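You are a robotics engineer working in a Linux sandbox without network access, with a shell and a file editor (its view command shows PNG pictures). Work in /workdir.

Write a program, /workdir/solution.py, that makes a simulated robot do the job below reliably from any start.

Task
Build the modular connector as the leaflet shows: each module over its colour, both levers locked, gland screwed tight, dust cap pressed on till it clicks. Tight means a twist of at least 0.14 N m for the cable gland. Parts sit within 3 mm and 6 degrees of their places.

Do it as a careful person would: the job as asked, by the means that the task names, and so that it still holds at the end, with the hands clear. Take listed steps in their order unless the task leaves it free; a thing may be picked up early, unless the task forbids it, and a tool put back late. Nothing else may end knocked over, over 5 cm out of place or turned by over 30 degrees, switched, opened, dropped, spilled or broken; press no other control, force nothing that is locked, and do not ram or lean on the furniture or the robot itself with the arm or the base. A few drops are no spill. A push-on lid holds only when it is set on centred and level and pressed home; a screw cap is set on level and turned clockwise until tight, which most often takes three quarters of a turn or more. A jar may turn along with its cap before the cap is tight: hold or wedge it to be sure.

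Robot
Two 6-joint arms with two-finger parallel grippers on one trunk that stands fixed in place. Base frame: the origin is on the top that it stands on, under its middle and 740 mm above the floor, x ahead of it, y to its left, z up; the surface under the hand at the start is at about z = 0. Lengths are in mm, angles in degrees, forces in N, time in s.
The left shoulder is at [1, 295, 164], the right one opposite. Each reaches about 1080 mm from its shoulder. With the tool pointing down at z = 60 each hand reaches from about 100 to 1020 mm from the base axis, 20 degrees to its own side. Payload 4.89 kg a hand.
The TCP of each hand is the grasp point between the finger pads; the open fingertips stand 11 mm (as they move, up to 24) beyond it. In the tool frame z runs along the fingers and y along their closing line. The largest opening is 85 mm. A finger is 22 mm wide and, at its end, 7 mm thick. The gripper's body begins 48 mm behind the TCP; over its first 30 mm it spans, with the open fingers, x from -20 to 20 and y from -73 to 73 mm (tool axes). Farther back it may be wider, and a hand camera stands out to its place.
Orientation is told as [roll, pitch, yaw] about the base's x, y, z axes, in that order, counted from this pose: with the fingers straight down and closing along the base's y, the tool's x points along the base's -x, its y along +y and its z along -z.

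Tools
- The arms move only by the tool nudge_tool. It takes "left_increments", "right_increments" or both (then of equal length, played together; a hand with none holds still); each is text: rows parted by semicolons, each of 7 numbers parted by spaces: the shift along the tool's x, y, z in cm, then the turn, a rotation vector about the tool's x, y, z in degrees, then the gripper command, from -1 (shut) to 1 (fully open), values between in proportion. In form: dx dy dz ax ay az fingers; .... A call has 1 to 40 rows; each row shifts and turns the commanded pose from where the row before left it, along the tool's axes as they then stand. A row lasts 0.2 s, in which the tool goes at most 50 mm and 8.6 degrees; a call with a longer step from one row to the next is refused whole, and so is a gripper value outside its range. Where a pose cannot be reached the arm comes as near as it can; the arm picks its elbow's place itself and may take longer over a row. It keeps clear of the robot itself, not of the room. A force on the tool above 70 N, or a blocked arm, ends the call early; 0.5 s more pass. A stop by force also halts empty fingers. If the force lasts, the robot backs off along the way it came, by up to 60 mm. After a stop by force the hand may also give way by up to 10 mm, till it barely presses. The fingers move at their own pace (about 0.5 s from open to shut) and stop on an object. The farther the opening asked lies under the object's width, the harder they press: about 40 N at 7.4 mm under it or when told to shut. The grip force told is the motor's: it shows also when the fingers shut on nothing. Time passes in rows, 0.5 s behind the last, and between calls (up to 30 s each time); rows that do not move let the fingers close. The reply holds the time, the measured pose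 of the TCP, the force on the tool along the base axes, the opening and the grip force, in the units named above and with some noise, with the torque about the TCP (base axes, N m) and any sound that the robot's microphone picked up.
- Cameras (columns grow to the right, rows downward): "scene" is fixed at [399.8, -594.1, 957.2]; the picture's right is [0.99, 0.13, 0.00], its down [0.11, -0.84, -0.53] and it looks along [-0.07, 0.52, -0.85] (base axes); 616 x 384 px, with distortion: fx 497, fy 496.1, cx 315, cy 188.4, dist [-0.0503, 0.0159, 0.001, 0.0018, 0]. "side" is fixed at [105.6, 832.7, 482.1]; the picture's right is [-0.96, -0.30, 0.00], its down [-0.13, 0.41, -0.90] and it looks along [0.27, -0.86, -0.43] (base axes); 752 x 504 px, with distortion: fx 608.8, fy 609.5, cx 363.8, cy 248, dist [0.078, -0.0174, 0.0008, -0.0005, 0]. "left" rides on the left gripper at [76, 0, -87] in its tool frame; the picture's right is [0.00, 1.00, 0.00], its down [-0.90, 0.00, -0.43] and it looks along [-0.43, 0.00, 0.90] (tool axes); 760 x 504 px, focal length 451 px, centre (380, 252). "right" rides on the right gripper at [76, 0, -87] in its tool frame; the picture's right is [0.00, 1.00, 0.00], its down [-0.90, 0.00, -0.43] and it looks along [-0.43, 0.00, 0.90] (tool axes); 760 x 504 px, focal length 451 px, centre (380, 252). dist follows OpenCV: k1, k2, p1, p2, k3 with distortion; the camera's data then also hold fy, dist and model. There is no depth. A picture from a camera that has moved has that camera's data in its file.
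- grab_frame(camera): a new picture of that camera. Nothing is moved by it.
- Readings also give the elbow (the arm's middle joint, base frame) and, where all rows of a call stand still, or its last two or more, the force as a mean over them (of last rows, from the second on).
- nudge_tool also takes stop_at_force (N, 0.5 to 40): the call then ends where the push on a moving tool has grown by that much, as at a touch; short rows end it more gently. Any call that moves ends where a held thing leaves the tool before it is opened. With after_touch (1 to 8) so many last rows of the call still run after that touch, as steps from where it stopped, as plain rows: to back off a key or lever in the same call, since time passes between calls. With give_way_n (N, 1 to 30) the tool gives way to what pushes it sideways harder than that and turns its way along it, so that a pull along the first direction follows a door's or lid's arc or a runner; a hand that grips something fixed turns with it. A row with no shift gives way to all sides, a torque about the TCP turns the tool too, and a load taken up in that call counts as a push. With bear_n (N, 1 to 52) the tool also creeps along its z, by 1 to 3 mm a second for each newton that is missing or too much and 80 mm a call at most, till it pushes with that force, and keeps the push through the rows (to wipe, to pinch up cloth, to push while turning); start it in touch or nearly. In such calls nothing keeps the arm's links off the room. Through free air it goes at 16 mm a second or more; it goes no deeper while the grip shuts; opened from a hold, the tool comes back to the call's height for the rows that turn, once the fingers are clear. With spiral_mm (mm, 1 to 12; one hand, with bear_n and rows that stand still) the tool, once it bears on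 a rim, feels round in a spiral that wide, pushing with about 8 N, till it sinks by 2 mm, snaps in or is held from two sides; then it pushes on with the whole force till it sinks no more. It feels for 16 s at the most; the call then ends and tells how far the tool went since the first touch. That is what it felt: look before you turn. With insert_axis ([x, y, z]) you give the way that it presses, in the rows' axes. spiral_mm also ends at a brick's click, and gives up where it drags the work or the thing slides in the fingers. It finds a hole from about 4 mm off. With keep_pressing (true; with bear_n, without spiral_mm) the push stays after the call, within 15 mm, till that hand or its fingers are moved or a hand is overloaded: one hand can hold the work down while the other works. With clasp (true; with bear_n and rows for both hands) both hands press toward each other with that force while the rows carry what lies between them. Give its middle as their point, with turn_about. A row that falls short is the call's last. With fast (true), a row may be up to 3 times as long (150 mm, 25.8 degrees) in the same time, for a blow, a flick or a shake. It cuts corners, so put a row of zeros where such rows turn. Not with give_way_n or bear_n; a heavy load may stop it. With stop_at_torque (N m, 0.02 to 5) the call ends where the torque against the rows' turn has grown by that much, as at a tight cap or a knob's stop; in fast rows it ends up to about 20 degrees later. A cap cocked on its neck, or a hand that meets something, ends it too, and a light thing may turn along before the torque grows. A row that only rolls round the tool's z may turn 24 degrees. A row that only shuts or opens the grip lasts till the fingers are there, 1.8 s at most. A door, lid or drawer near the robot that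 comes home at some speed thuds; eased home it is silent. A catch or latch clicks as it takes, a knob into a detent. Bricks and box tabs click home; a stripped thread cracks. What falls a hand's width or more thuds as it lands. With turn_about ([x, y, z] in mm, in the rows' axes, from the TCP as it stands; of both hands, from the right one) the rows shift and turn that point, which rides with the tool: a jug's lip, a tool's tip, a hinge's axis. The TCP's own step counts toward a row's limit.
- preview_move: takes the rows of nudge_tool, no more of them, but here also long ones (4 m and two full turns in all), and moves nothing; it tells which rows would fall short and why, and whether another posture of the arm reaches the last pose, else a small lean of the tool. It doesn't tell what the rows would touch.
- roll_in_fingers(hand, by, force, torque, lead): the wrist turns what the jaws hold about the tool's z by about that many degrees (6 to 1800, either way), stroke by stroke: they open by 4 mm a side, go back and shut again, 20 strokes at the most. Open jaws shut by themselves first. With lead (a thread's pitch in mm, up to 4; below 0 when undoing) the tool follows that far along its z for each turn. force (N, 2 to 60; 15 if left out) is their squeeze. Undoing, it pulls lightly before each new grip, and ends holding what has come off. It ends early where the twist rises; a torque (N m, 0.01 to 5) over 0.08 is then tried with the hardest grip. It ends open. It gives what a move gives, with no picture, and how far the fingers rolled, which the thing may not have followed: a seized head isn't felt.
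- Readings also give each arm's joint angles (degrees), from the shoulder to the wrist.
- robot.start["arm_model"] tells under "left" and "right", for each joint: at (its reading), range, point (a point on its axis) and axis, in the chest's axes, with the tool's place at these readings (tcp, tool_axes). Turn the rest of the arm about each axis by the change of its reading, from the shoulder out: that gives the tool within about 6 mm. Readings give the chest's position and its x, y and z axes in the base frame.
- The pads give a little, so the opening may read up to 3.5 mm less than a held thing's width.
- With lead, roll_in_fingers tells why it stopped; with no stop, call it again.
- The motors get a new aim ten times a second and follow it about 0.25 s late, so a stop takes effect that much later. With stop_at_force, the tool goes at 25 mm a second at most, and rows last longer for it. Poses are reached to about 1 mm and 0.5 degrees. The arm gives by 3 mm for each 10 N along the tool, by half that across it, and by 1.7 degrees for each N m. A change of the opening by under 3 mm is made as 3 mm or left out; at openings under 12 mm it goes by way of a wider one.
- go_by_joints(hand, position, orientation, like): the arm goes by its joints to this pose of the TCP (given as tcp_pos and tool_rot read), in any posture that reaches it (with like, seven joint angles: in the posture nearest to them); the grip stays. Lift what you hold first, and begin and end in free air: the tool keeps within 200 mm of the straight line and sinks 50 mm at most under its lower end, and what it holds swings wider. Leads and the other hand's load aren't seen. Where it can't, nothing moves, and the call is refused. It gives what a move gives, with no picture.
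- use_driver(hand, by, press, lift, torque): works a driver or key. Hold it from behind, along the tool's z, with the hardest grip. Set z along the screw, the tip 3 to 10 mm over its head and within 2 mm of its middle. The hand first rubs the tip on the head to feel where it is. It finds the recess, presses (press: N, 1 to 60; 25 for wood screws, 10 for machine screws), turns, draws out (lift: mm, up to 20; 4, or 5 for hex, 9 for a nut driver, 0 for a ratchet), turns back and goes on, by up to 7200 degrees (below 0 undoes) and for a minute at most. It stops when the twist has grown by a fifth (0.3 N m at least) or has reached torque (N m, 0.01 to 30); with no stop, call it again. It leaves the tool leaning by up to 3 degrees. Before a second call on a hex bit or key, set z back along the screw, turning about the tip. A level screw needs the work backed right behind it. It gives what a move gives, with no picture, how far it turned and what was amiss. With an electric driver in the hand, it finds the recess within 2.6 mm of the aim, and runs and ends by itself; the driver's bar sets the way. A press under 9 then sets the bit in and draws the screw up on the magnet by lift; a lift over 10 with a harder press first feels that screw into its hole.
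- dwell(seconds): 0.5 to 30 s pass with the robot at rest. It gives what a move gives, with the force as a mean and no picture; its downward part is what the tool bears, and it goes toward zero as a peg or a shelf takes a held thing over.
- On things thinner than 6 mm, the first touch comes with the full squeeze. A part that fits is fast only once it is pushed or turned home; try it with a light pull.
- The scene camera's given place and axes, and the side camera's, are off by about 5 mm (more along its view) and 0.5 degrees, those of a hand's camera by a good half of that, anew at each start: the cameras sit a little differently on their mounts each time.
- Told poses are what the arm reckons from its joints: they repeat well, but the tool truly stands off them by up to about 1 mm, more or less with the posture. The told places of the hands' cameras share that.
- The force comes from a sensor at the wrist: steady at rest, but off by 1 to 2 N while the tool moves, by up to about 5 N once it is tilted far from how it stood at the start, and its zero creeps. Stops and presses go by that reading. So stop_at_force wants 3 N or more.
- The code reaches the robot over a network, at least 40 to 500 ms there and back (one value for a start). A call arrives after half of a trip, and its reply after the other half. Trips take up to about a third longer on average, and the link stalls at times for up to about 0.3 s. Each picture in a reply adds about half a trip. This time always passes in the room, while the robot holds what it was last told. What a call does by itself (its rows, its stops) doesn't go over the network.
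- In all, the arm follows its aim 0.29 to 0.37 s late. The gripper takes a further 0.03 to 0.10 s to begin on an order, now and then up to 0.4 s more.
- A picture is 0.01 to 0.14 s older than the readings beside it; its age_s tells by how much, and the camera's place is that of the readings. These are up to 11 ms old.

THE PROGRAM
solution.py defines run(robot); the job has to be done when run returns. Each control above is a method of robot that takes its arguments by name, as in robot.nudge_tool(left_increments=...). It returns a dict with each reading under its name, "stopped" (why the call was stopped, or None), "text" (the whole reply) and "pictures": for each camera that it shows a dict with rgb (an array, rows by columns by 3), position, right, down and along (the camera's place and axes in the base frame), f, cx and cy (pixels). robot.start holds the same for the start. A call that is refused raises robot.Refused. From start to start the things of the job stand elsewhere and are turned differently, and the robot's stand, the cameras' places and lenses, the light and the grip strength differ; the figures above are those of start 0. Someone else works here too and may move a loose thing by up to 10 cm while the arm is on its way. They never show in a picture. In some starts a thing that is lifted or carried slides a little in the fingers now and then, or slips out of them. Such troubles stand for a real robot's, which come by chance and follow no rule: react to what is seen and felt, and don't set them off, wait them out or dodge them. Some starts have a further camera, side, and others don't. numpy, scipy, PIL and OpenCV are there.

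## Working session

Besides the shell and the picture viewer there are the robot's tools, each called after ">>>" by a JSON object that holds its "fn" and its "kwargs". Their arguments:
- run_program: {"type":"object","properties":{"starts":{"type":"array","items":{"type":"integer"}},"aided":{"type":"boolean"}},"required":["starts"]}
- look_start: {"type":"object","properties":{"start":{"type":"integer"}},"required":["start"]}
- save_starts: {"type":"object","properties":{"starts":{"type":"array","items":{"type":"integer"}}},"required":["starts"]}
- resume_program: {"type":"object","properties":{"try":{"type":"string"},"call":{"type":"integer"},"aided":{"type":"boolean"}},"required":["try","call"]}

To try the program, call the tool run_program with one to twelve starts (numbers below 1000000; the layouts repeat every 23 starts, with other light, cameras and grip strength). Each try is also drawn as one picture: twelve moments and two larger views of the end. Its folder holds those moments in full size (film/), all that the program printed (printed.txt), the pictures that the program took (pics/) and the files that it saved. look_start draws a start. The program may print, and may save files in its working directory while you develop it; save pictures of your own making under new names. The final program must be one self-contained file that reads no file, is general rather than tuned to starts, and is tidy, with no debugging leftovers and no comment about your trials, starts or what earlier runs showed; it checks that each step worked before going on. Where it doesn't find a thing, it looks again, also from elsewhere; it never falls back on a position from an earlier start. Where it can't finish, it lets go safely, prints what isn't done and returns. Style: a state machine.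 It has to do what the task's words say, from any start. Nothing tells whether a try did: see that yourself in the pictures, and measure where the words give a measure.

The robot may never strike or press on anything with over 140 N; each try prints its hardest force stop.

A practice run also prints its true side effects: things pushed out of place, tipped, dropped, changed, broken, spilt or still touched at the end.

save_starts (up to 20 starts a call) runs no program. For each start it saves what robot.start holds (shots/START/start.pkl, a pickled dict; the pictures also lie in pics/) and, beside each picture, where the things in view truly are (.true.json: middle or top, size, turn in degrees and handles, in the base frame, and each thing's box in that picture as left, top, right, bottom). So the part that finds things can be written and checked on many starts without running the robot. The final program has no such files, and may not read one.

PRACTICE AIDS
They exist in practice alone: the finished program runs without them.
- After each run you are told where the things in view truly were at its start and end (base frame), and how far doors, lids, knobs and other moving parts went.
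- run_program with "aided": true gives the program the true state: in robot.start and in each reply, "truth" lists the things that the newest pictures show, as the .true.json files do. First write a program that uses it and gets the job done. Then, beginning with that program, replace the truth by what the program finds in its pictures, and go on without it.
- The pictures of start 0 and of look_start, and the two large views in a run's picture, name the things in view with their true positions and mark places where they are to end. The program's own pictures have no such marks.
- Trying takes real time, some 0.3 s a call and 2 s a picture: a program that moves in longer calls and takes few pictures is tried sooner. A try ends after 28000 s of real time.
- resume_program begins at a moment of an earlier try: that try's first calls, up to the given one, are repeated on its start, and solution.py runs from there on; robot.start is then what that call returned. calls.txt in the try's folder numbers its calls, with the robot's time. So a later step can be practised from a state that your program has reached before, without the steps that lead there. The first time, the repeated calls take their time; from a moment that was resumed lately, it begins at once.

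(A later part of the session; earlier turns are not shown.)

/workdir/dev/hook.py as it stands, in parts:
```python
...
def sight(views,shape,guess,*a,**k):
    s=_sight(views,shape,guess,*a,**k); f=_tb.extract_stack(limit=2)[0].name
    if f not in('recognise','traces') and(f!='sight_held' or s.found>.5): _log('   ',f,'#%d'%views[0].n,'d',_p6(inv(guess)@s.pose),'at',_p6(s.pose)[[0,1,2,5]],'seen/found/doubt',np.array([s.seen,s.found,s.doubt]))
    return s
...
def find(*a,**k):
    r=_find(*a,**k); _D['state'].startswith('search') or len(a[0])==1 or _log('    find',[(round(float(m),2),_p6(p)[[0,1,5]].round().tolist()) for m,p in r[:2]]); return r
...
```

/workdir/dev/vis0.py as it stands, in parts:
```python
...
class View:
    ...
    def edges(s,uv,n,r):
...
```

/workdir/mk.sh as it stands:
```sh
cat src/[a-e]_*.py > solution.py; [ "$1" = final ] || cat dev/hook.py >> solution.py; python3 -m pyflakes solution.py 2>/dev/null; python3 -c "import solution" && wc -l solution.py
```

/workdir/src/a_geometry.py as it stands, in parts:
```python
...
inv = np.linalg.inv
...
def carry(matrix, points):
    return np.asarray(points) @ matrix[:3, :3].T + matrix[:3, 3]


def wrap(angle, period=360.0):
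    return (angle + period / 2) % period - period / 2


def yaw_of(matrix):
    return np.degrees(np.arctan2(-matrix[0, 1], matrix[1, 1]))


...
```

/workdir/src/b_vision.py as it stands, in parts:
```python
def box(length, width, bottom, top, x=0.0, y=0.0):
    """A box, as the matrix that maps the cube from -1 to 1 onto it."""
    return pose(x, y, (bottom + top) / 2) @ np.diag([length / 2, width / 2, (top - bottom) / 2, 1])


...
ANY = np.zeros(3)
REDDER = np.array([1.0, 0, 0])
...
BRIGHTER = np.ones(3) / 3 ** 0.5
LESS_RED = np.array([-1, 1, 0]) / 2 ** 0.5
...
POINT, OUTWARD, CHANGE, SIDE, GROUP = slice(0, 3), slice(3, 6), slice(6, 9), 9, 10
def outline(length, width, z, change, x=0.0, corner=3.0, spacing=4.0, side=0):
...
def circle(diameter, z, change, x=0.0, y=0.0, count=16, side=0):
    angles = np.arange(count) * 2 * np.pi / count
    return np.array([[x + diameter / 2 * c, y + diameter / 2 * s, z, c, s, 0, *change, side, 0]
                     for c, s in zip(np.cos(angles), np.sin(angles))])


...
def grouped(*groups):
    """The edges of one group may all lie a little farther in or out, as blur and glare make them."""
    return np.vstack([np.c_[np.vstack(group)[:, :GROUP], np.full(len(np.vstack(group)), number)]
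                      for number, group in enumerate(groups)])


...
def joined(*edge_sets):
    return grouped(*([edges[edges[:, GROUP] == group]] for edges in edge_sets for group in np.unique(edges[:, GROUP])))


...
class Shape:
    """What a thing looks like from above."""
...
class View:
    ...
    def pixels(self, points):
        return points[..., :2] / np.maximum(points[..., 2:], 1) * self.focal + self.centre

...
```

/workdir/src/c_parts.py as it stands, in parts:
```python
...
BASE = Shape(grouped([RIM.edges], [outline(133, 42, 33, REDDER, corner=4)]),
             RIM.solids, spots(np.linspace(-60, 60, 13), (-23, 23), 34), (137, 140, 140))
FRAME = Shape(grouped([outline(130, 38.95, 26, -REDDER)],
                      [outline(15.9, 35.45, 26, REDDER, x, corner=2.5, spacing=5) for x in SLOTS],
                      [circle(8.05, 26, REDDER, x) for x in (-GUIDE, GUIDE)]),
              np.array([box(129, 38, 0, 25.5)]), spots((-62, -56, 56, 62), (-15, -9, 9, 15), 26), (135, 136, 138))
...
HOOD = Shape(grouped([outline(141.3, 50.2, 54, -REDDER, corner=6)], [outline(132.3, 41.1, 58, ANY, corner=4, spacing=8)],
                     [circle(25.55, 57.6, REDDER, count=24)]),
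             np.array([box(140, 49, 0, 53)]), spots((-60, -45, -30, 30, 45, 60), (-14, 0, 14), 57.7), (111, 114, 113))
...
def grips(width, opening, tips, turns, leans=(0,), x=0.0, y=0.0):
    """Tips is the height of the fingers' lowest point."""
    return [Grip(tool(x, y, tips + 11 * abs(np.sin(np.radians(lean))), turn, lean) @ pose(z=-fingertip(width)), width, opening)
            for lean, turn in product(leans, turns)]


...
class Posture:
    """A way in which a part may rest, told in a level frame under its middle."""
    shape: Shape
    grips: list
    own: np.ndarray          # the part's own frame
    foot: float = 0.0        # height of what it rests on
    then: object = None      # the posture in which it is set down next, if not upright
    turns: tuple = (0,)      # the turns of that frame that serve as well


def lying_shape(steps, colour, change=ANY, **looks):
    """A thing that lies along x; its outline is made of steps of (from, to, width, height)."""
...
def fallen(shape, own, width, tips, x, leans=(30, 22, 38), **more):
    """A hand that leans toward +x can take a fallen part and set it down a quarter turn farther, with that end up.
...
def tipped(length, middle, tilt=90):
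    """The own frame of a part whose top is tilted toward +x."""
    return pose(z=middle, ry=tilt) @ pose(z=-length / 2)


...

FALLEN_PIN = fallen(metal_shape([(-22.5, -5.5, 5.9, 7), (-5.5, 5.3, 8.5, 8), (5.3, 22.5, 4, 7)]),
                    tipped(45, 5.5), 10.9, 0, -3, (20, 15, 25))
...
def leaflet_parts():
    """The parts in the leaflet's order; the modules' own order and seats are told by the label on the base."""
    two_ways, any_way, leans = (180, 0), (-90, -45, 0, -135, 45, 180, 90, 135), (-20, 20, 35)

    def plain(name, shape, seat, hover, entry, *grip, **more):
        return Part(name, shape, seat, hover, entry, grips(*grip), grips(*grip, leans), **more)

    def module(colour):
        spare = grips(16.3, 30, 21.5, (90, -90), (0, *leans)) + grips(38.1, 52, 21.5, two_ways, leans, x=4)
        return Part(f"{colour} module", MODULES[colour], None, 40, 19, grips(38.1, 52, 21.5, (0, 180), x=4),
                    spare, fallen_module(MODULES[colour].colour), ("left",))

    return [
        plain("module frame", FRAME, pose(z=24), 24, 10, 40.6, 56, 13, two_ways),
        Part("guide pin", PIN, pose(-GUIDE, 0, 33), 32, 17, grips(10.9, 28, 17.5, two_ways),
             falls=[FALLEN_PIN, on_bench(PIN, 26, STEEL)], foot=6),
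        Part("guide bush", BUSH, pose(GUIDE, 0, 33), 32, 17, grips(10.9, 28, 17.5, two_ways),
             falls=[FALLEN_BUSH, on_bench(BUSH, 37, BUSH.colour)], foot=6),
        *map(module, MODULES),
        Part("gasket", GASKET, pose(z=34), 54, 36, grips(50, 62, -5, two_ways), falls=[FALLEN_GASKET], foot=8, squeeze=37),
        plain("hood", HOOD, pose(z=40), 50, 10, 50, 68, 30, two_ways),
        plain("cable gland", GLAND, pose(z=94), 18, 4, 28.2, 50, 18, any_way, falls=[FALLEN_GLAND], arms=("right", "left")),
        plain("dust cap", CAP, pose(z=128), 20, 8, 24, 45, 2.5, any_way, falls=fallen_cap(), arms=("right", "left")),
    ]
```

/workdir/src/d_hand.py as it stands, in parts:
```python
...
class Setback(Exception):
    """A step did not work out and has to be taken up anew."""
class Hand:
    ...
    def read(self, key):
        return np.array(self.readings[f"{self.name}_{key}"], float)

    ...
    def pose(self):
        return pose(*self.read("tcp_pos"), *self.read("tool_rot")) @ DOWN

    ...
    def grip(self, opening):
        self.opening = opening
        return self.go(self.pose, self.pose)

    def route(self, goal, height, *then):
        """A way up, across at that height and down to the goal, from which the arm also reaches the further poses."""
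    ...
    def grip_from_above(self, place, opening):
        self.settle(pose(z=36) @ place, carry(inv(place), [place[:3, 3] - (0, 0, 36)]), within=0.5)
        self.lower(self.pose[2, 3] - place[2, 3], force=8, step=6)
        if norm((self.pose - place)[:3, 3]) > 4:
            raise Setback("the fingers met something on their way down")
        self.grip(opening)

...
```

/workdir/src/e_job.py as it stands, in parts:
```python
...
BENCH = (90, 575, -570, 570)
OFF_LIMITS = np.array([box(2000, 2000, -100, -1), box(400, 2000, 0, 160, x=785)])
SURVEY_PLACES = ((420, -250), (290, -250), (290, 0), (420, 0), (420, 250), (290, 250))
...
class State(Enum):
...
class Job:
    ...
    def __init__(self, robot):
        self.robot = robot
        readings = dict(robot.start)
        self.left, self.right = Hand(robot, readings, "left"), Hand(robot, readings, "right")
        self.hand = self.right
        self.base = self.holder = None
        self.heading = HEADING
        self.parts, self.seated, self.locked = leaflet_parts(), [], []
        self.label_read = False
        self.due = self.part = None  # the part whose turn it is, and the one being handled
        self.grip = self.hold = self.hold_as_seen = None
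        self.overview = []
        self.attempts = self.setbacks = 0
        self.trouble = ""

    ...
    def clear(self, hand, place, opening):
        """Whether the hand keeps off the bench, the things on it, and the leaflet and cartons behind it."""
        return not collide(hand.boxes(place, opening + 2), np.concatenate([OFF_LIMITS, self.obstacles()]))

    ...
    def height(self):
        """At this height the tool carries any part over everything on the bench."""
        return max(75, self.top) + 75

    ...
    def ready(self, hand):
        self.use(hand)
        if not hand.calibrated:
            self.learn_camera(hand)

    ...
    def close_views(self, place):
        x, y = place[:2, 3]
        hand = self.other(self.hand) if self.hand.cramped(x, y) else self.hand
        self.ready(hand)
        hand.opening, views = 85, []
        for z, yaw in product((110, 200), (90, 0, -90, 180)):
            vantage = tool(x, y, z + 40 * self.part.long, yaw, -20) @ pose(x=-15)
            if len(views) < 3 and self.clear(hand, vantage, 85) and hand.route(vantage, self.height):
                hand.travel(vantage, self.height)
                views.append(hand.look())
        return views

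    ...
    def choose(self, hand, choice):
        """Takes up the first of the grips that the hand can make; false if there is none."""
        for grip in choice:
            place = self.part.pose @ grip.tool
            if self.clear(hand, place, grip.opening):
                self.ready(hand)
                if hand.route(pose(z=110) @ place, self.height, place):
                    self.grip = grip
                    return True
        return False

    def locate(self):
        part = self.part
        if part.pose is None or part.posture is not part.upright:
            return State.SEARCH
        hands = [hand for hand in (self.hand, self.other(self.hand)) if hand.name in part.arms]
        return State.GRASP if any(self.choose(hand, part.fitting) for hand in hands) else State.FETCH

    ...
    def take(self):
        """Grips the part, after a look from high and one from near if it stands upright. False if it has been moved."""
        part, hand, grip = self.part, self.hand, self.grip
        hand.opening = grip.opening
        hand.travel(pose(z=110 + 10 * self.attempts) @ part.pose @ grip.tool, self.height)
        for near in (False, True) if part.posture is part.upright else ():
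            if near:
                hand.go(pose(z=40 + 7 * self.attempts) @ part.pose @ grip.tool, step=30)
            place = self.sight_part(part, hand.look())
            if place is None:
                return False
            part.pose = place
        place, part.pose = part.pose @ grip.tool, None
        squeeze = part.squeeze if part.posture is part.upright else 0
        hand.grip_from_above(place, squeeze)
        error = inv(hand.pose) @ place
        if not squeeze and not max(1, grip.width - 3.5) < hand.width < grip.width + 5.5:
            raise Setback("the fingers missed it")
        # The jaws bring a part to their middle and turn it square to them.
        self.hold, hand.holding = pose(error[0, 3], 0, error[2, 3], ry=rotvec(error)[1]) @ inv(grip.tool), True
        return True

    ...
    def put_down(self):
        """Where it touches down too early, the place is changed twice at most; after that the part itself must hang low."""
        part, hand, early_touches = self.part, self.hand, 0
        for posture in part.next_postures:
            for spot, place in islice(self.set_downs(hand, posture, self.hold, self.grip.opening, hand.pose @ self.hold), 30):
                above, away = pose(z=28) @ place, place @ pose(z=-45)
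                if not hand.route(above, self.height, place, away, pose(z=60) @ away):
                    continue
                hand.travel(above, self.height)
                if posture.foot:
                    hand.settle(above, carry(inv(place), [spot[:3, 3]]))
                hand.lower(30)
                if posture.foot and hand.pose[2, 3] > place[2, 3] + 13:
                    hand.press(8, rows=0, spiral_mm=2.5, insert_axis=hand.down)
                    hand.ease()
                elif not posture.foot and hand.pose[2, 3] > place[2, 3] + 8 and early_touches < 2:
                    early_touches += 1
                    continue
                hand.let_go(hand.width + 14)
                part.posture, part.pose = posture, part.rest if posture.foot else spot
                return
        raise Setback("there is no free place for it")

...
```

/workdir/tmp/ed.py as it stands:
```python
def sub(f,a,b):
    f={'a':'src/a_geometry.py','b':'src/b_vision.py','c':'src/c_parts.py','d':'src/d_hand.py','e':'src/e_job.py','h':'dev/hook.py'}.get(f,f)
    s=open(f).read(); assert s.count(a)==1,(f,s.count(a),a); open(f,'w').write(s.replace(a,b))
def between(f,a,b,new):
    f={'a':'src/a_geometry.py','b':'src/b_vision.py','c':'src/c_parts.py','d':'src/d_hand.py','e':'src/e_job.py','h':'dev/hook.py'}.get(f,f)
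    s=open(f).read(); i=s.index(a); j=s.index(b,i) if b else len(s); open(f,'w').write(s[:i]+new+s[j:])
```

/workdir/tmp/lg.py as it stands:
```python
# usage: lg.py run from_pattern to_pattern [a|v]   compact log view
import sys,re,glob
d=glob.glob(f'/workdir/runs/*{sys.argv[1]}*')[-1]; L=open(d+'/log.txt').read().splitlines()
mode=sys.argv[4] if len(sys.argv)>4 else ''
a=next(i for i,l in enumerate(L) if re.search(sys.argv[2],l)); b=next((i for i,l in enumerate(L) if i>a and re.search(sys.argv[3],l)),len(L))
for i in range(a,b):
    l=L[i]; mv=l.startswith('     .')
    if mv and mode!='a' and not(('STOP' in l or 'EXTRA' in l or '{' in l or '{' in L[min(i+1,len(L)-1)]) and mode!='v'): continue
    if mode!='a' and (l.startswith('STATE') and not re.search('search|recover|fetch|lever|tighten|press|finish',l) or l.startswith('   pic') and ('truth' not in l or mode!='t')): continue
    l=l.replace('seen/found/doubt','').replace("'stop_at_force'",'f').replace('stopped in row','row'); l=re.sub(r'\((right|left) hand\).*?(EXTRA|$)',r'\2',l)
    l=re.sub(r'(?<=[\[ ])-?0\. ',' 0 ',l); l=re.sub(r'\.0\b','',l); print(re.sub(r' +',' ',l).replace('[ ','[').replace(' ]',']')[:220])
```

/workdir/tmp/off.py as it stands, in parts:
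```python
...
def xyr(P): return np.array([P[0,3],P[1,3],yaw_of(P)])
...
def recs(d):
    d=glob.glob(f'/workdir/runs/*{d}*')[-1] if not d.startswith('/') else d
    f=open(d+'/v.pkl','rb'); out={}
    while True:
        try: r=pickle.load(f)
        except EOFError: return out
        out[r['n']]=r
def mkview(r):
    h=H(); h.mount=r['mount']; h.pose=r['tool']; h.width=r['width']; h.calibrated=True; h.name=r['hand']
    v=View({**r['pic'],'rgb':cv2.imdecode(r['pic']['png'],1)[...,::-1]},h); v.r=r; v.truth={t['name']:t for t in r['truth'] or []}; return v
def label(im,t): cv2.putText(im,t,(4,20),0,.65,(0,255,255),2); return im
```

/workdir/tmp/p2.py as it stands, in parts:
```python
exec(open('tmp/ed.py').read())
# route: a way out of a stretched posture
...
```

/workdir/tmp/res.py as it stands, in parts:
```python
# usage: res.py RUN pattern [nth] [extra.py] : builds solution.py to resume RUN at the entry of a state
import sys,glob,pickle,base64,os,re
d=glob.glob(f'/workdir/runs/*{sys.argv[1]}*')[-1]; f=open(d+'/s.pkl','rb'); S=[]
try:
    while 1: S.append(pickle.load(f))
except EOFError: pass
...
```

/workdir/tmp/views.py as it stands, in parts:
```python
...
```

View /workdir/tmp/m.png

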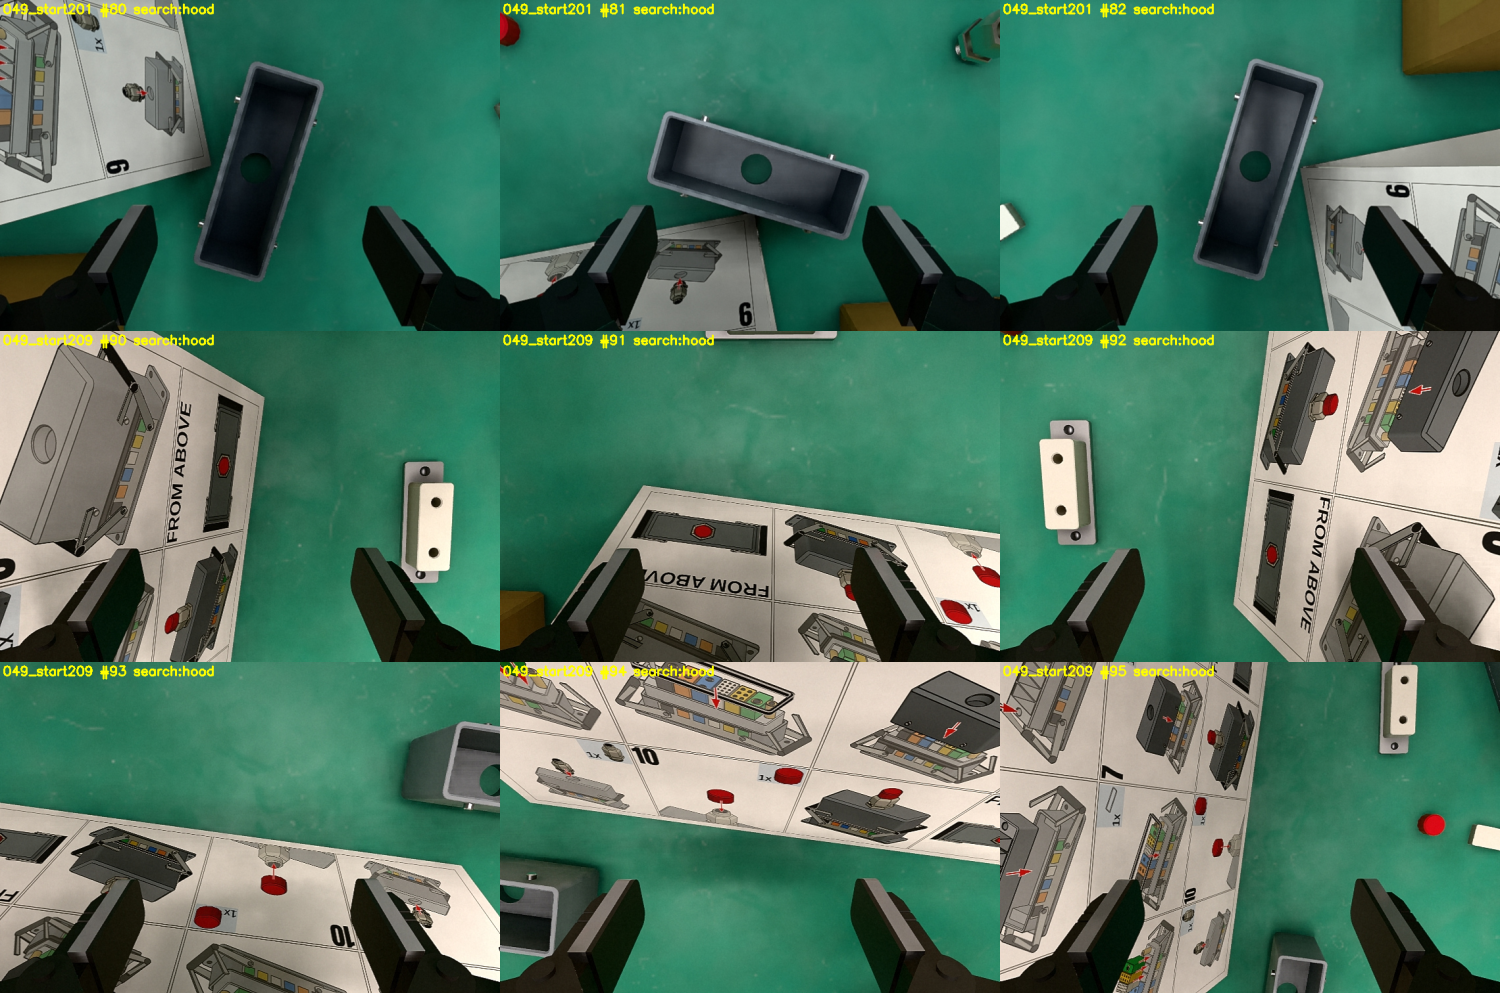

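```bash
cd /workdir && cat tmp/cr.py; grep -n "pic .*tilt 9[05]" runs/046_start88/log.txt | grep "\[314.0, 77" | awk '{print $3,$(NF-2),$(NF-1),$NF}' | head -30 | tr '\n' ';'; echo; grep "pic .*\[195.0, 261" runs/046_start89/log.txt | awk '{print $2,$(NF-2),$(NF-1),$NF}' | head -20| tr '\n' ';'; echo;  grep "pic .*tilt 180" runs/046_start90/log.txt | awk '{print $2,$(NF-2),$(NF-1),$NF}' | head -12| tr '\n' ';'
```

```text
# usage: cr.py cols RUN:n,n ... crops round the current part's true place
exec(open('/workdir/tmp/off.py').read())
NM={'gasket':'profile gasket','hood':'connector hood',**{c+' module':n+' module' for n,c in zip('power pin air signal control earth'.split(),MODULES)}}
out=[]
for a in sys.argv[2:]:
    d,ns=a.split(':'); R=recs(d)
    for n in ns.split(','):
        for k in range(int(n.split('-')[0]),int(n.split('-')[-1])+1):
            v=mkview(R[k]); name=NM.get(v.r['part'],v.r['part']); t=next((t for j in list(range(k,k-12,-1))+list(range(k,k+12)) if j in R for t in R[j]['truth'] or [] if t['name']==name),None)
            q=carry(inv(v.camera),t['centre']); c=v.pixels(q); s=260/(75*v.focal/q[2])
            M=np.array([[s,0,130-s*c[0]],[0,s,130-s*c[1]]]); im=cv2.warpAffine(v.image[...,::-1].clip(0,255).astype(np.uint8),M,(260,260),flags=cv2.INTER_CUBIC)
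            out.append(label(im,f'{d[-2:]}#{k}'))
n=int(sys.argv[1]); out+=[out[0]*0]*(-len(out)%n)
cv2.imwrite('/workdir/tmp/m.png',np.vstack([np.hstack(out[i:i+n]) for i in range(0,len(out),n)]))
209 16.2 327.7 263.3];210 [-105. 327.4 219.7];211 76.3 221. ];212 77.1 265. ];213 15.8 -172.5 265.1];214 [-103.2 -174.4 220.5];215 [-22.3 258.8 250.1];216 [-143.5 256.3 207.3];217 [-143.1 5.5 206.2];218 [-22.1 8.7 250.3];219 -20.6 -243. 251.5];220 [-142.8 -244.4 205.2];221 -4.9 228.2 123.6];222 [185.4 -26.2 193.8];223 -50.1 -228. 107.2];224 54.3 396.4 279.6];225 [-67.5 398.8 231.3];226 [-68.9 148.2 233.7];227 53.9 144.8 278.8];228 55.2 -101.4 279.7];229 -102.9 233. ];230 327.4 264. ];231 [-105.8 326.7 219.5];232 [-106. 76.1 221.2];233 17.7 77. 265.1];234 16.2 -172.3 264.6];235 [-105.9 -173.3 220.1];236 16.6 327.4 264.6];237 [-106. 327.4 218.6];238 [-106.5 76.9 220.3];
41 [125.4 511.2 311.1];42 2.5 510.9 265.7];43 6.1 260.6 266.9];44 [127.7 261.6 310.4];45 [125.1 9.2 311.4];46 3.1 12.8 267.2];47 [-266.8 374.9 32.7];48 [319.6 256.3 248.9];49 209.3 -372.5 209.8];50 87.1 441.7 295.6];51 [-30.6 440.4 253.7];52 [-34.4 191.1 252.7];53 89.5 192.5 296.3];54 88. -61. 297.1];55 [-32.3 -58. 253.3];56 [-170.6 358.5 71.1];57 [310.4 148. 243.1];58 109.7 -359.8 174.4];59 [164.1 581.3 322.7];60 41.3 581.2 280.2];
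28 1.6 -0.1 22.7];42 86. 298.2 304.3];43 [-35.2 297.1 260.1];44 [-36.9 46. 260.3];45 46.9 305. ];46 84.6 -202.5 303.8];47 -36. -202.7 261.2];48 84.6 296.3 305.6];49 [-35.9 296.5 260.4];50 [-35.7 47.5 259.8];51 85.8 47.8 305.5];52 87.6 -203.3 304.7];
```

```bash
cd /workdir && cat > tmp/cr2.py <<'E'
# usage: cr2.py cols mm RUN:x,y,z:n,n ... crops round a given place
exec(open('/workdir/tmp/off.py').read())
out=[]; mm=float(sys.argv[2])
for a in sys.argv[3:]:
    d,c0,ns=a.split(':'); R=recs(d)
    for k in map(int,ns.split(',')):
            v=mkview(R[k]); q=carry(inv(v.camera),eval(c0)); c=v.pixels(q); s=380/(mm*v.focal/q[2])
            M=np.array([[s,0,190-s*c[0]],[0,s,190-s*c[1]]]); im=cv2.warpAffine(v.image[...,::-1].clip(0,255).astype(np.uint8),M,(380,380),flags=cv2.INTER_CUBIC)
            out.append(label(im,f'{d[-2:]}#{k}'))
n=int(sys.argv[1]); out+=[out[0]*0]*(-len(out)%n)
cv2.imwrite('/workdir/tmp/m.png',np.vstack([np.hstack(out[i:i+n]) for i in range(0,len(out),n)]))
E
python3 tmp/cr2.py 4 190 046_start88:314,77,27:211,212,217,218 046_start89:195,261,21:45,46,54,55 046_start90:235,47,13:35,36,23,24
```

```text
(no output)
```

View /workdir/tmp/m.png

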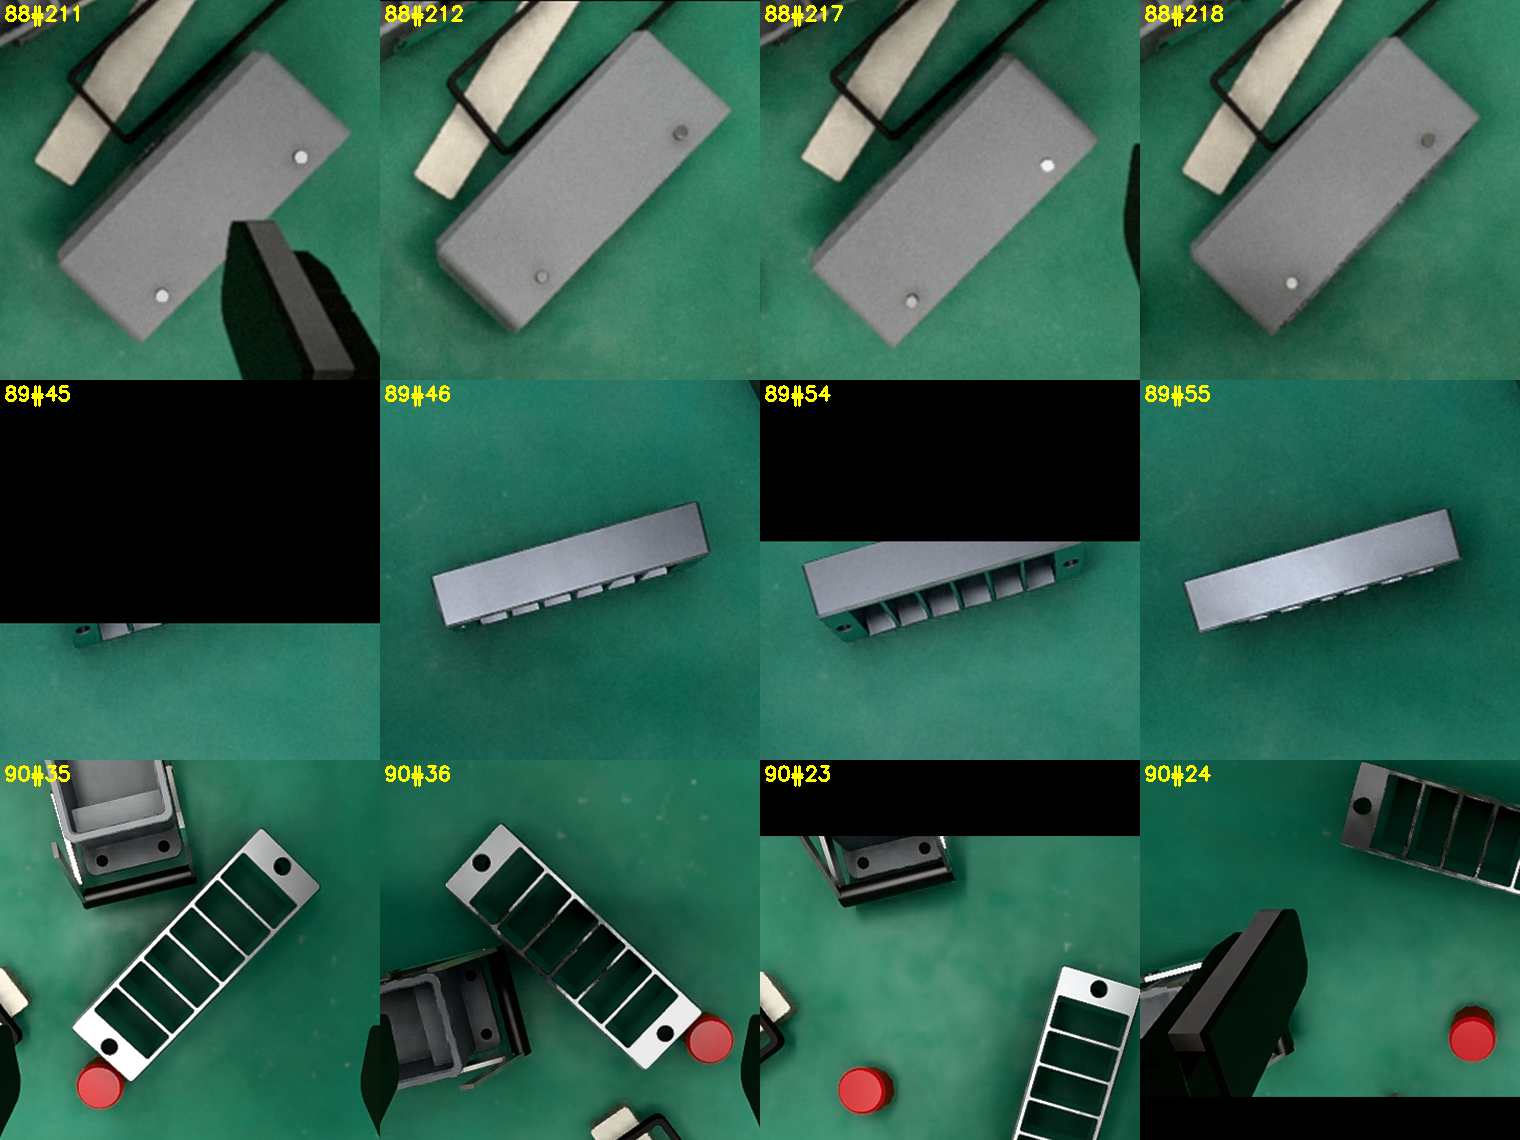

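```bash
cd /workdir && grep "^   pic" runs/046_start90/log.txt | sed -n 13,29p | cut -c1-110; python3 - <<'E'
exec(open('/workdir/tmp/off.py').read())
R=recs('046_start90'); out=[]
for k in (15,27):
    v=mkview(R[k]); out.append(cv2.resize(v.image[...,::-1].clip(0,255).astype(np.uint8)[:330,200:560],None,fx=2,fy=2,interpolation=cv2.INTER_CUBIC))
cv2.imwrite('/workdir/tmp/m.png',np.hstack(out))
print([ (t['name'],t['size']) for t in R[15]['truth']])
E
```

```text
   pic 13 call 54
   pic 14 call 58 truth [247.0, 300.0, 13.0] -94.0 tilt 0 in tool [ -0.8  -2.2 130.8]
   pic 15 call 60 truth [247.0, 300.0, 13.0] -94.0 tilt 0 in tool [ 0.7  0.4 62.3]
   pic 16 call 64 truth [246.0, 300.0, 13.0] -94.0 tilt 0 in tool [ 0.9  0.5 21.7]
   pic 17 call 75
   pic 18 call 79
   pic 19 call 83
   pic 20 call 87
   pic 21 call 91
   pic 22 call 95
   pic 23 call 99
   pic 24 call 103
   pic 25 call 107
   pic 26 call 111
   pic 27 call 113
   pic 28 call 117 truth [178.0, 124.0, 13.0] -106.0 tilt 180 in tool [ 1.6 -0.1 22.7]
   pic 29 call 128Traceback (most recent call last):
  File "<stdin>", line 6, in <module>
KeyError: 'size'
```

View /workdir/tmp/m.png

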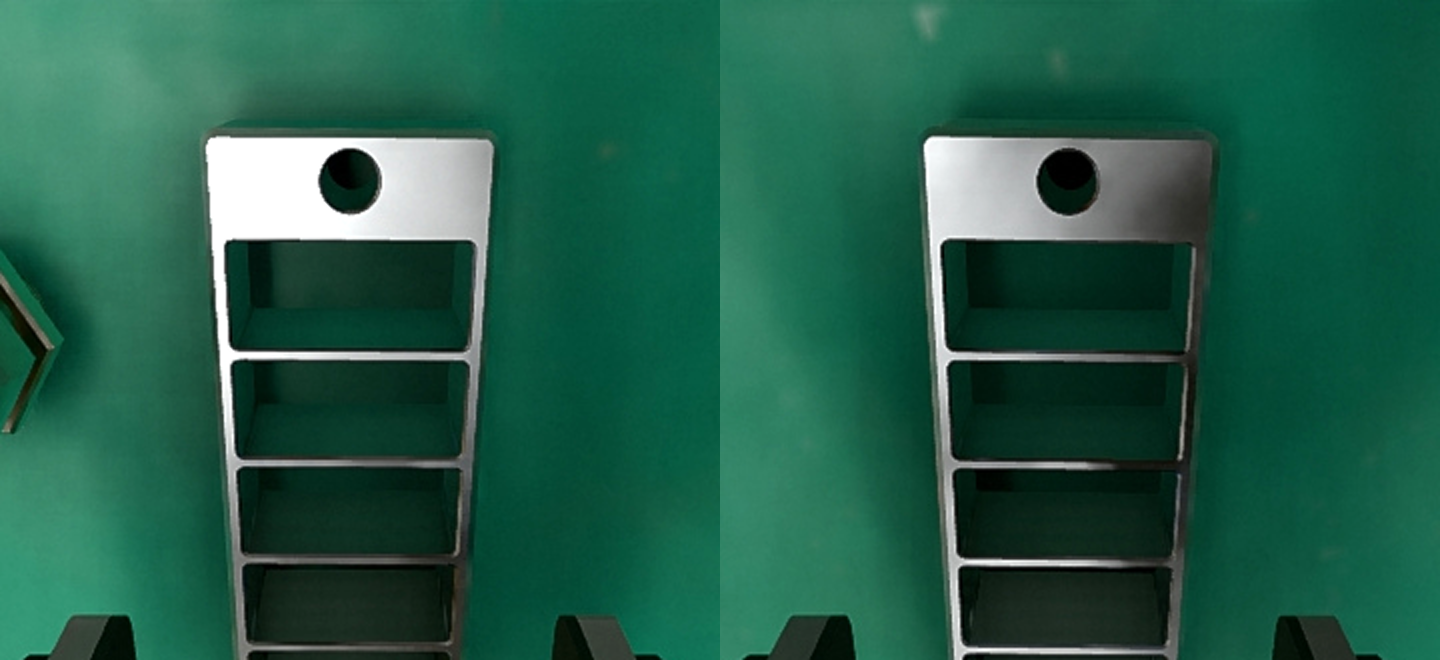

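```bash
cd /workdir && cat > tmp/p3.py <<'E'
exec(open('tmp/ed.py').read())
sub('c','''    turns: tuple = (0,)      # the turns of that frame that serve as well
''','''    turns: tuple = (0,)      # the turns of that frame that serve as well
    steady: bool = False     # whether it stays just as it is set down
    headroom: float = 75.0   # the height that it needs to be turned over
''')
sub('c','''FALLEN_PIN = fallen(''','''def tumbled(shape, width, tips, own, leans=(35, 25, 45), x=-5.0, **more):
    """A long part: it is righted by way of standing on one end, and is only ever gripped across."""
    choice = grips(width, width + 16, tips, [180], leans, x) + grips(width, width + 16, tips, (180, 0), (0, -20), x)
    return Posture(shape, choice, own, headroom=145, **more)


def on_end(length, width, height, colour, **more):
    shape = lying_shape([(-height / 2, height / 2, width - 1, length)], colour, LESS_RED, gloss=1, rough=2.5, ways=(0, 90, 180, 270))
    shape.beside[:, :2] *= 2
    grip_x = height / 2 - 22
    choice = grips(width, width + 18, length / 2 - 12, [180], (60, 52, 68), grip_x) + grips(width, width + 18, length - 25, (180, 0))
    return Posture(shape, choice, tipped(height, length / 2), steady=True, headroom=145, **more)


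def on_side(height, middle):
    """The own frame of a part whose top points to +y."""
    return pose(z=middle, rx=90, rz=180) @ pose(z=-height / 2)


def tumbled_frame():
    standing = on_end(131, 40.6, 26, FRAME.colour, turns=(0, 180))
    flank = lying_shape([(-65, 65, 24.5, 40.6)], FRAME.colour, LESS_RED, gloss=1, rough=1.5)
    return [tumbled(flank, 26, 14, on_side(26, 20.3), then=standing, turns=(0, 180)), standing]


def tumbled_hood():
    """On its side, where the pegs tell its rim from its top; upside down; or on one end."""
    standing = on_end(141, 50, 58, HOOD.colour)
    flank = lying_shape([(-70.5, 70.5, 57, 51)], HOOD.colour, LESS_RED, rough=2, ways=(0, 180))
    flank.edges = joined(flank.edges[::2], *(circle(5, 58, ANY, x, -18, 24) for x in (-45, 45)))
    hollow = Shape(grouped([outline(141, 50, 57.8, -REDDER, corner=6)], [outline(133, 42, 57.5, BRIGHTER, corner=4)]),
                   HOOD.solids, BASE.face + (0, 0, 24), HOOD.colour, beside=outline(160, 70, 0, ANY)[:, POINT])
    return [tumbled(flank, 58, 25, on_side(58, 27), then=standing),
            tumbled(hollow, 50, 30, tipped(58, 29, 180), then=standing, turns=(0, 180)), standing]


FALLEN_PIN = fallen(''')
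sub('c','40.6, 56, 13, two_ways),','40.6, 56, 13, two_ways, falls=tumbled_frame()),')
sub('c','50, 68, 30, two_ways),','50, 68, 30, two_ways, falls=tumbled_hood()),')
sub('e','        return max(75, self.top) + 75','        return max(self.top, *(part.posture.headroom for part in self.parts)) + 75')
sub('e','''        if part.pose is None or part.posture is not part.upright:
            return State.SEARCH
''','''        if part.pose is None or part.posture is not part.upright:
            return State.FETCH if part.pose is not None and part.posture.steady else State.SEARCH
''')
sub('e','z + 40 * self.part.long','z + 70 * self.part.long')
sub('e','box(400, 2000, 0, 160, x=785)])','''box(400, 2000, 0, 160, x=785),
                       pose(540, ry=36) @ box(200, 600, 0, 330, x=100)])''')
sub('e','''            if self.clear(hand, place, grip.opening):
                self.ready(hand)''','''            failed = any((abs(place - other) < (0.25, 0.25, 0.25, 6)).all() for other in self.failed_grips)
            if not failed and self.clear(hand, place, grip.opening):
                self.ready(hand)''')
sub('e','''"""Takes up the first of the grips that the hand can make; false if there is none."""''','''"""Takes up the first of the grips that the hand can make and that has not just failed; false if there is none."""''')
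sub('e','''        hand.grip_from_above(place, squeeze)
''','''        self.failed_grips = [*self.failed_grips[-1:], place]
        hand.grip_from_above(place, squeeze)
''')
sub('e','''            raise Setback("the fingers missed it")
''','''            raise Setback("the fingers missed it")
        self.failed_grips = []
''')
sub('e','''        self.overview = []
        self.attempts''','''        self.overview, self.failed_grips = [], []
        self.attempts''')
sub('e','''                if not hand.route(above, self.height, place, away, pose(z=60) @ away):
                    continue
''','''                if not hand.route(above, self.height, place, away, pose(z=60) @ away):
                    continue
                if posture is not part.upright and not hand.route(spot @ posture.grips[0].tool, self.height):
                    continue
''')
E
python3 tmp/p3.py; cat > tmp/t11.py <<'E'
exec(open('/workdir/tmp/off.py').read())
P={p.name:p for p in leaflet_parts()}
def go(run,name,ns,c,r=110):
    R=recs(run); V=[mkview(R[n]) for n in ns]; out=[]
    for i,q in enumerate(P[name].postures):
        t0=time.time(); f=find(V,q.shape,(c[0]-r,c[0]+r,c[1]-r,c[1]+r),0,-47); s=[(np.sqrt(m*sight(V,q.shape,p).found),p) for m,p in f]; s.sort(key=lambda t:-t[0])
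        o=[x for x in s if abs(wrap(yaw_of(x[1])-yaw_of(s[0][1])))>60][:1]
        out.append(f"p{i} "+' / '.join(f"{m:.2f}{xyr(p).round().astype(int).tolist()}" for m,p in s[:1]+o))
    print(run,ns,*out,sep='  ')
go('049_start201','hood',(80,81,82),(482,231))
go('049_start201','hood',range(74,80),(470,231))
go('049_start209','hood',range(75,81),(470,250))
go('049_start209','hood',(81,82,83),(494,250))
go('049_start209','hood',(90,91,92),(520,-98))
go('046_start88','hood',(211,212),(314,77))
go('046_start88','hood',(217,218),(314,77))
go('046_start88','hood',(203,204,205),(361,165))
go('046_start89','module frame',(45,46),(195,261))
go('046_start89','module frame',(54,55),(195,261))
go('046_start90','module frame',(35,36,37),(235,47))
E
python3 tmp/t11.py
```

```text
049_start201  (80, 81, 82)  p0 0.22[482, 231, -106]  p1 0.29[487, 230, 74] / 0.27[479, 232, -106]  p2 0.88[482, 231, -107]  p3 0.20[526, 219, 101] / 0.20[526, 219, -79]
049_start201  range(74, 80)  p0 0.35[482, 232, -106]  p1 0.38[471, 210, -108] / 0.31[473, 210, 74]  p2 0.82[481, 230, -106]  p3 0.18[453, 182, -106] / 0.18[453, 182, 74]
049_start209  range(75, 81)  p0 0.33[491, 230, -98]  p1 0.65[488, 229, 81] / 0.63[488, 228, -99]  p2 0.75[493, 252, -98]  p3 0.17[453, 190, -8] / 0.17[453, 190, 172]
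049_start209  (81, 82, 83)  p0 0.28[494, 250, -98]  p1 0.32[498, 250, 82] / 0.31[491, 250, -98]  p2 0.94[493, 251, -98]  p3 0.08[490, 243, -98] / 0.08[490, 243, 82]
049_start209  (90, 91, 92)  p0 0.24[540, -104, -98]  p1 0.23[544, -127, 82] / 0.23[544, -127, -98]  p2 0.25[542, -112, -98]  p3 0.08[549, -107, 172] / 0.08[549, -107, -8]
046_start88  (211, 212)  p0 0.39[316, 76, -44]  p1 0.64[314, 75, 137] / 0.62[315, 74, -44]  p2 0.31[318, 76, -44]  p3 0.25[278, 70, -40] / 0.25[278, 70, 140]
046_start88  (217, 218)  p0 0.36[313, 79, -44]  p1 0.73[314, 77, 136] / 0.59[314, 77, -44]  p2 0.34[317, 73, -44]  p3 0.20[300, 59, 136] / 0.20[300, 59, -44]
046_start88  (203, 204, 205)  p0 0.94[361, 166, -45]  p1 0.43[364, 169, 135] / 0.39[364, 169, -45]  p2 0.31[353, 173, -45]  p3 0.12[360, 169, -45] / 0.12[360, 169, 135]
046_start89  (45, 46)  p0 0.15[200, 261, -74]  p1 0.42[198, 259, -74]  p2 0.24[221, 231, 16] / 0.24[221, 231, -164]
046_start89  (54, 55)  p0 0.13[201, 262, -74]  p1 0.74[196, 261, -74]  p2 0.22[195, 304, 15] / 0.22[195, 304, -165]
046_start90  (35, 36, 37)  p0 0.94[233, 49, -133] / 0.78[233, 49, 47]  p1 0.14[248, 77, -133] / 0.06[264, 7, 1]  p2 0.36[253, -5, 13] / 0.29[253, -5, -167]
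```

```bash
cd /workdir && python3 tmp/res.py 049_start201 'search:hood' 0
```

```text
049_start201 call 351 search hood
```

>>> {"fn": "resume_program", "kwargs": {"try": "049_start201", "call": 351, "aided": true}}

```text
start 201: the program ran to its end; ended at 1609 s after 1131 calls; force stops 0; side effects: none; picture: runs/050_start201/film.png
truly, at the start (base frame, mm): base housing middle [248.0, -60.0, 17.0], turned -120.0 degrees; module frame middle [177.0, 290.0, 13.0], turned -76.0 degrees; guide pin middle [375.0, -60.0, 29.0], turned -90.0 degrees; guide bush middle [375.0, -100.0, 25.0], turned -90.0 degrees; power module middle [361.0, -184.0, 18.0], turned -94.0 degrees; pin module middle [255.0, -193.0, 18.0], turned -101.0 degrees; air module middle [424.0, -306.0, 18.0], turned -60.0 degrees; signal module middle [365.0, -304.0, 18.0], turned -104.0 degrees; control module middle [438.0, -231.0, 18.0], turned -123.0 degrees; earth module middle [368.0, -260.0, 18.0], turned -90.0 degrees; profile gasket middle [208.0, 146.0, 11.0], turned 32.0 degrees; connector hood middle [425.0, 263.0, 29.0], turned -74.0 degrees; cable gland middle [380.0, 406.0, 23.0], turned -75.0 degrees; dust cap middle [370.0, 25.0, 7.0], turned -78.0 degrees; leaflet middle [636.0, 47.0, 133.0], turned -74.0 degrees; parts carton middle [695.0, -420.0, 75.0], turned -92.0 degrees
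truly, at the end (base frame, mm): base housing middle [250.0, -62.0, 17.0], turned -122.0 degrees; module frame middle [250.0, -62.0, 37.0], turned -122.0 degrees; guide pin middle [281.0, -11.0, 55.0], turned -110.0 degrees; guide bush middle [219.0, -112.0, 51.0], turned -122.0 degrees; power module middle [273.0, -25.0, 47.0], turned -122.0 degrees; pin module middle [264.0, -40.0, 47.0], turned -122.0 degrees; air module middle [255.0, -55.0, 47.0], turned -122.0 degrees; signal module middle [246.0, -70.0, 47.0], turned -122.0 degrees; control module middle [237.0, -84.0, 47.0], turned -122.0 degrees; earth module middle [228.0, -99.0, 47.0], turned -122.0 degrees; profile gasket middle [251.0, -61.0, 37.0], turned 58.0 degrees; connector hood middle [251.0, -61.0, 69.0], turned 58.0 degrees; cable gland middle [251.0, -61.0, 112.0], turned 177.0 degrees; dust cap middle [251.0, -61.0, 135.0], turned 175.0 degrees; right locking lever middle [212.0, -123.0, 48.0], turned to 52.0 degrees (shut 0.0, open 52.0); left locking lever middle [287.0, -1.0, 48.0], turned to 52.0 degrees (shut 0.0, open 52.0)
truly, parts that move: right locking lever turns from 0 (shut) to 52 (open) degrees: -0 at the start, -0 to 52 on the way, 52 at the end; left locking lever turns from 0 (shut) to 52 (open) degrees: -0 at the start, -0 to 52 on the way, 52 at the end
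The connector is built.
```

```bash
cd /workdir; python3 tmp/lg.py 050_start201 'STATE' 'STATE insert:hood' a | grep -v "pic " | cut -c1-150 | awk '/STATE fetch/{p=1} p || /traces/' | head -60
```

```text
 traces [(0.79, 2, [481, 230, -106]), (0.39, 2, [477, 216, -106]), (0.39, 2, [474, 205, -107])]
 traces [(0.94, 2, [482, 231, -106]), (0.4, 2, [481, 226, -106]), (0.4, 2, [484, 238, -106])]
STATE fetch:hood call 387 t 569.2
 . 390 583.5 r [480.2,224.3,173.1] [-0.4,-35.1,74.1] [0.4,-3.2,-0.9] T 0.08 w 65.9 0.1 
 . 391 585 r [479.7,224.8,88.2] [0.2,-35,73.3] [0.6,-2.7,-1.8] T 0.08 w 65.9 0 
 . 392 586.3 r [480,223.8,89.6] [0,-34.9,73.5] [-0.5,-2.4,-1.8] T -0.02 w 65.9 0.1 
 . 393 587.6 r [480.3,223.9,89.6] [0,-34.9,73.5] [0.3,-2.9,-2.1] T 0.05 w 65.9 0.1 
 . 394 590 r [479.8,224.6,52.7] [0,-34.9,73.5] [-0.1,-3.2,-1.4] T 0.06 w 65.9 0.1 {f: 8} 
 . 395 592.2 r [479.8,224.5,52.7] [0,-35.1,73.5] [-0.4,-1.8,-1.3] T 0.12 w 50 35.9 
 . 396 594.5 r [480.3,223.7,219.6] [0.1,-34.9,73.5] [0.4,-3.4,-5.5] T 0.06 w 50 35.6 
 . 534 631.9 r [458.1,214.5,81.1] [0,-35.3,73.5] [0.2,-3.2,-5.1] T 0.07 w 50 35.7 
 . 535 635 r [457.9,215.1,52.7] [0,-35.2,73.5] [0.1,-3.1,-4.7] T 0.06 w 50 36.1 {f: 5} STOP row 10 
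 . 536 636.5 r [457.6,214.6,53.2] [0,-35.2,73.5] [-0.1,-2.5,-2] T 0.03 w 64.4 0.1 
 . 537 638.2 r [450.9,189.6,89.6] [0.1,-35.3,73.5] [-0.2,-3.2,-2.1] T 0.02 w 64.4 0.2 
STATE next:hood call 537 t 638.2
STATE locate:hood call 537 t 638.2
STATE search:hood call 537 t 638.2
 . 540 642.4 r [460,233.9,174.4] [0.2,20.1,89.9] [0.5,0.5,0.8] T -0.04 w 85.3 0 
 . 544 647.2 r [474.5,220.1,175.1] [0,19.8,0.2] [-0.6,0.4,0.4] T 0.01 w 85.3 0 
 . 548 651.9 r [460.1,206.5,175.1] [-0.2,20,-90.3] [0,-1.8,-0.7] T 0 w 85.3 0 
 traces [(0.95, 2, [460, 221, -106]), (0.39, 2, [458, 216, -106]), (0.38, 2, [462, 228, -106])]
STATE fetch:hood call 549 t 651.9
 . 552 663.8 r [457.9,214.8,183.3] [-0.5,-34.9,74] [-0.2,-3,-0.9] T 0.03 w 66.4 0.1 
 . 553 665.5 r [457.7,215.5,88.5] [0.4,-35.1,73.3] [0.3,-3.3,-1.2] T 0.08 w 66.4 0.1 
 . 554 666.8 r [457.9,215.3,88.9] [0.2,-34.9,73.5] [0,-3.2,-1.6] T 0.05 w 66.4 0.1 
 . 555 669.1 r [458.1,215.7,53.2] [0.2,-34.9,73.5] [-0.1,-3.1,-1.5] T 0.04 w 66.4 0.1 {f: 8} 
 . 556 671.2 r [458,215.5,53.3] [0.2,-35.1,73.5] [0,-2.7,-1.4] T 0.12 w 50 35.3 
 . 557 673.5 r [457.5,215.4,219.4] [0.2,-34.9,73.5] [0,-3,-5.5] T 0.02 w 50 35.3 
 . 695 711.1 r [458.6,215.1,81.8] [0.1,-35.4,73.5] [-0.1,-3,-4.9] T 0.04 w 50 35.4 
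 . 696 714.2 r [458.3,215.1,53.4] [0.2,-35.3,73.5] [0.1,-2.9,-4.7] T 0.05 w 50 35.6 {f: 5} STOP row 10 
 . 697 715.7 r [458.3,215.1,53.4] [0.1,-35.3,73.5] [-0.4,-2.9,-1.3] T 0 w 64.4 0.1 
 . 698 717.2 r [451.1,189.6,89.8] [0.1,-35.4,73.5] [0,-2.6,-1.9] T 0.02 w 64.4 0 
STATE next:hood call 698 t 717.2
STATE locate:hood call 698 t 717.2
STATE search:hood call 698 t 717.2
 . 701 721.4 r [459.2,234.3,175] [-0.1,20.2,90] [0.8,0.5,0.9] T -0.07 w 85.3 0.1 
 . 705 726 r [474.7,220,174.5] [-0.1,20,-0.2] [-0.7,0.6,0.7] T 0.02 w 85.3 0 
 . 709 730.9 r [460.1,206.6,175.3] [-0.1,20,-90.1] [-0.6,-0.9,-0.6] T -0.04 w 85.3 0 
 traces [(0.96, 2, [460, 222, -107]), (0.38, 2, [459, 218, -107]), (0.38, 2, [462, 228, -107])]
STATE fetch:hood call 710 t 730.9
 . 713 744.8 r [457.8,214.5,193.1] [0,-35.2,73.7] [0.4,-2.8,-1.4] T 0.06 w 66.4 0.1 
 . 714 746.5 r [458.9,215.5,88.9] [0,-34.9,73.3] [-0.2,-3.3,-0.9] T 0.03 w 66.4 0 
 . 715 747.8 r [458.4,215.6,89.4] [0.1,-34.9,73.6] [0,-3.4,-2.3] T 0.04 w 66.4 0 
 . 716 750.2 r [458.2,215.1,52.2] [0.1,-34.9,73.6] [0.2,-2.5,-1.2] T 0.06 w 66.4 0 {f: 8} 
 . 717 752.4 r [458.3,215,52.3] [0.1,-35.1,73.6] [-0.2,-2.2,-1] T -0.03 w 50 35.8 
 . 718 754.7 r [458.3,215.4,219.9] [0.1,-34.9,73.6] [0.1,-2.8,-5.3] T 0.03 w 50 35.7 
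 . 856 792.1 r [458.3,213.4,80.2] [0,-35.4,73.7] [0,-2.9,-4.5] T 0.04 w 50 35.3 
 . 857 795 r [458.3,214,52.2] [0,-35.2,73.7] [0.1,-3.1,-2.8] T 0.03 w 50 35.5 {f: 5} 
 . 858 797.3 r [458.1,213.9,52.1] [0,-35.4,73.6] [0.1,-3.1,-1.6] T 0.05 w 64.4 0.1 
 . 859 799 r [450.7,189,86.8] [0,-35.4,73.6] [-0.1,-2.4,-2.2] T 0.01 w 64.4 0.1 
STATE next:hood call 859 t 799
STATE locate:hood call 859 t 799
STATE search:hood call 859 t 799
 . 862 803.2 r [459.9,234.1,175.2] [-0.2,20.4,90] [0.5,0.4,0.7] T -0.05 w 85.3 0.1 
 . 866 807.9 r [474.7,219.9,175.1] [0.3,20.2,0.1] [-0.5,0.6,0.8] T 0 w 85.3 0.1 
 . 870 812.5 r [460.2,206.1,174.6] [0.2,19.7,-90] [-0.2,-1.2,-0.3] T -0.04 w 85.3 0.1 
 traces [(0.96, 2, [460, 221, -106]), (0.4, 2, [459, 216, -106]), (0.4, 2, [461, 225, -106])]
STATE fetch:hood call 871 t 812.5
 . 874 825 r [458.3,214.2,203.6] [0,-34.9,73.6] [-0.1,-2.7,-1.3] T 0.03 w 66.4 0.1 
 . 875 826.7 r [457.6,215,88.5] [0,-35.2,73.5] [0.2,-3.4,-1.2] T 0.08 w 66.4 0 
```

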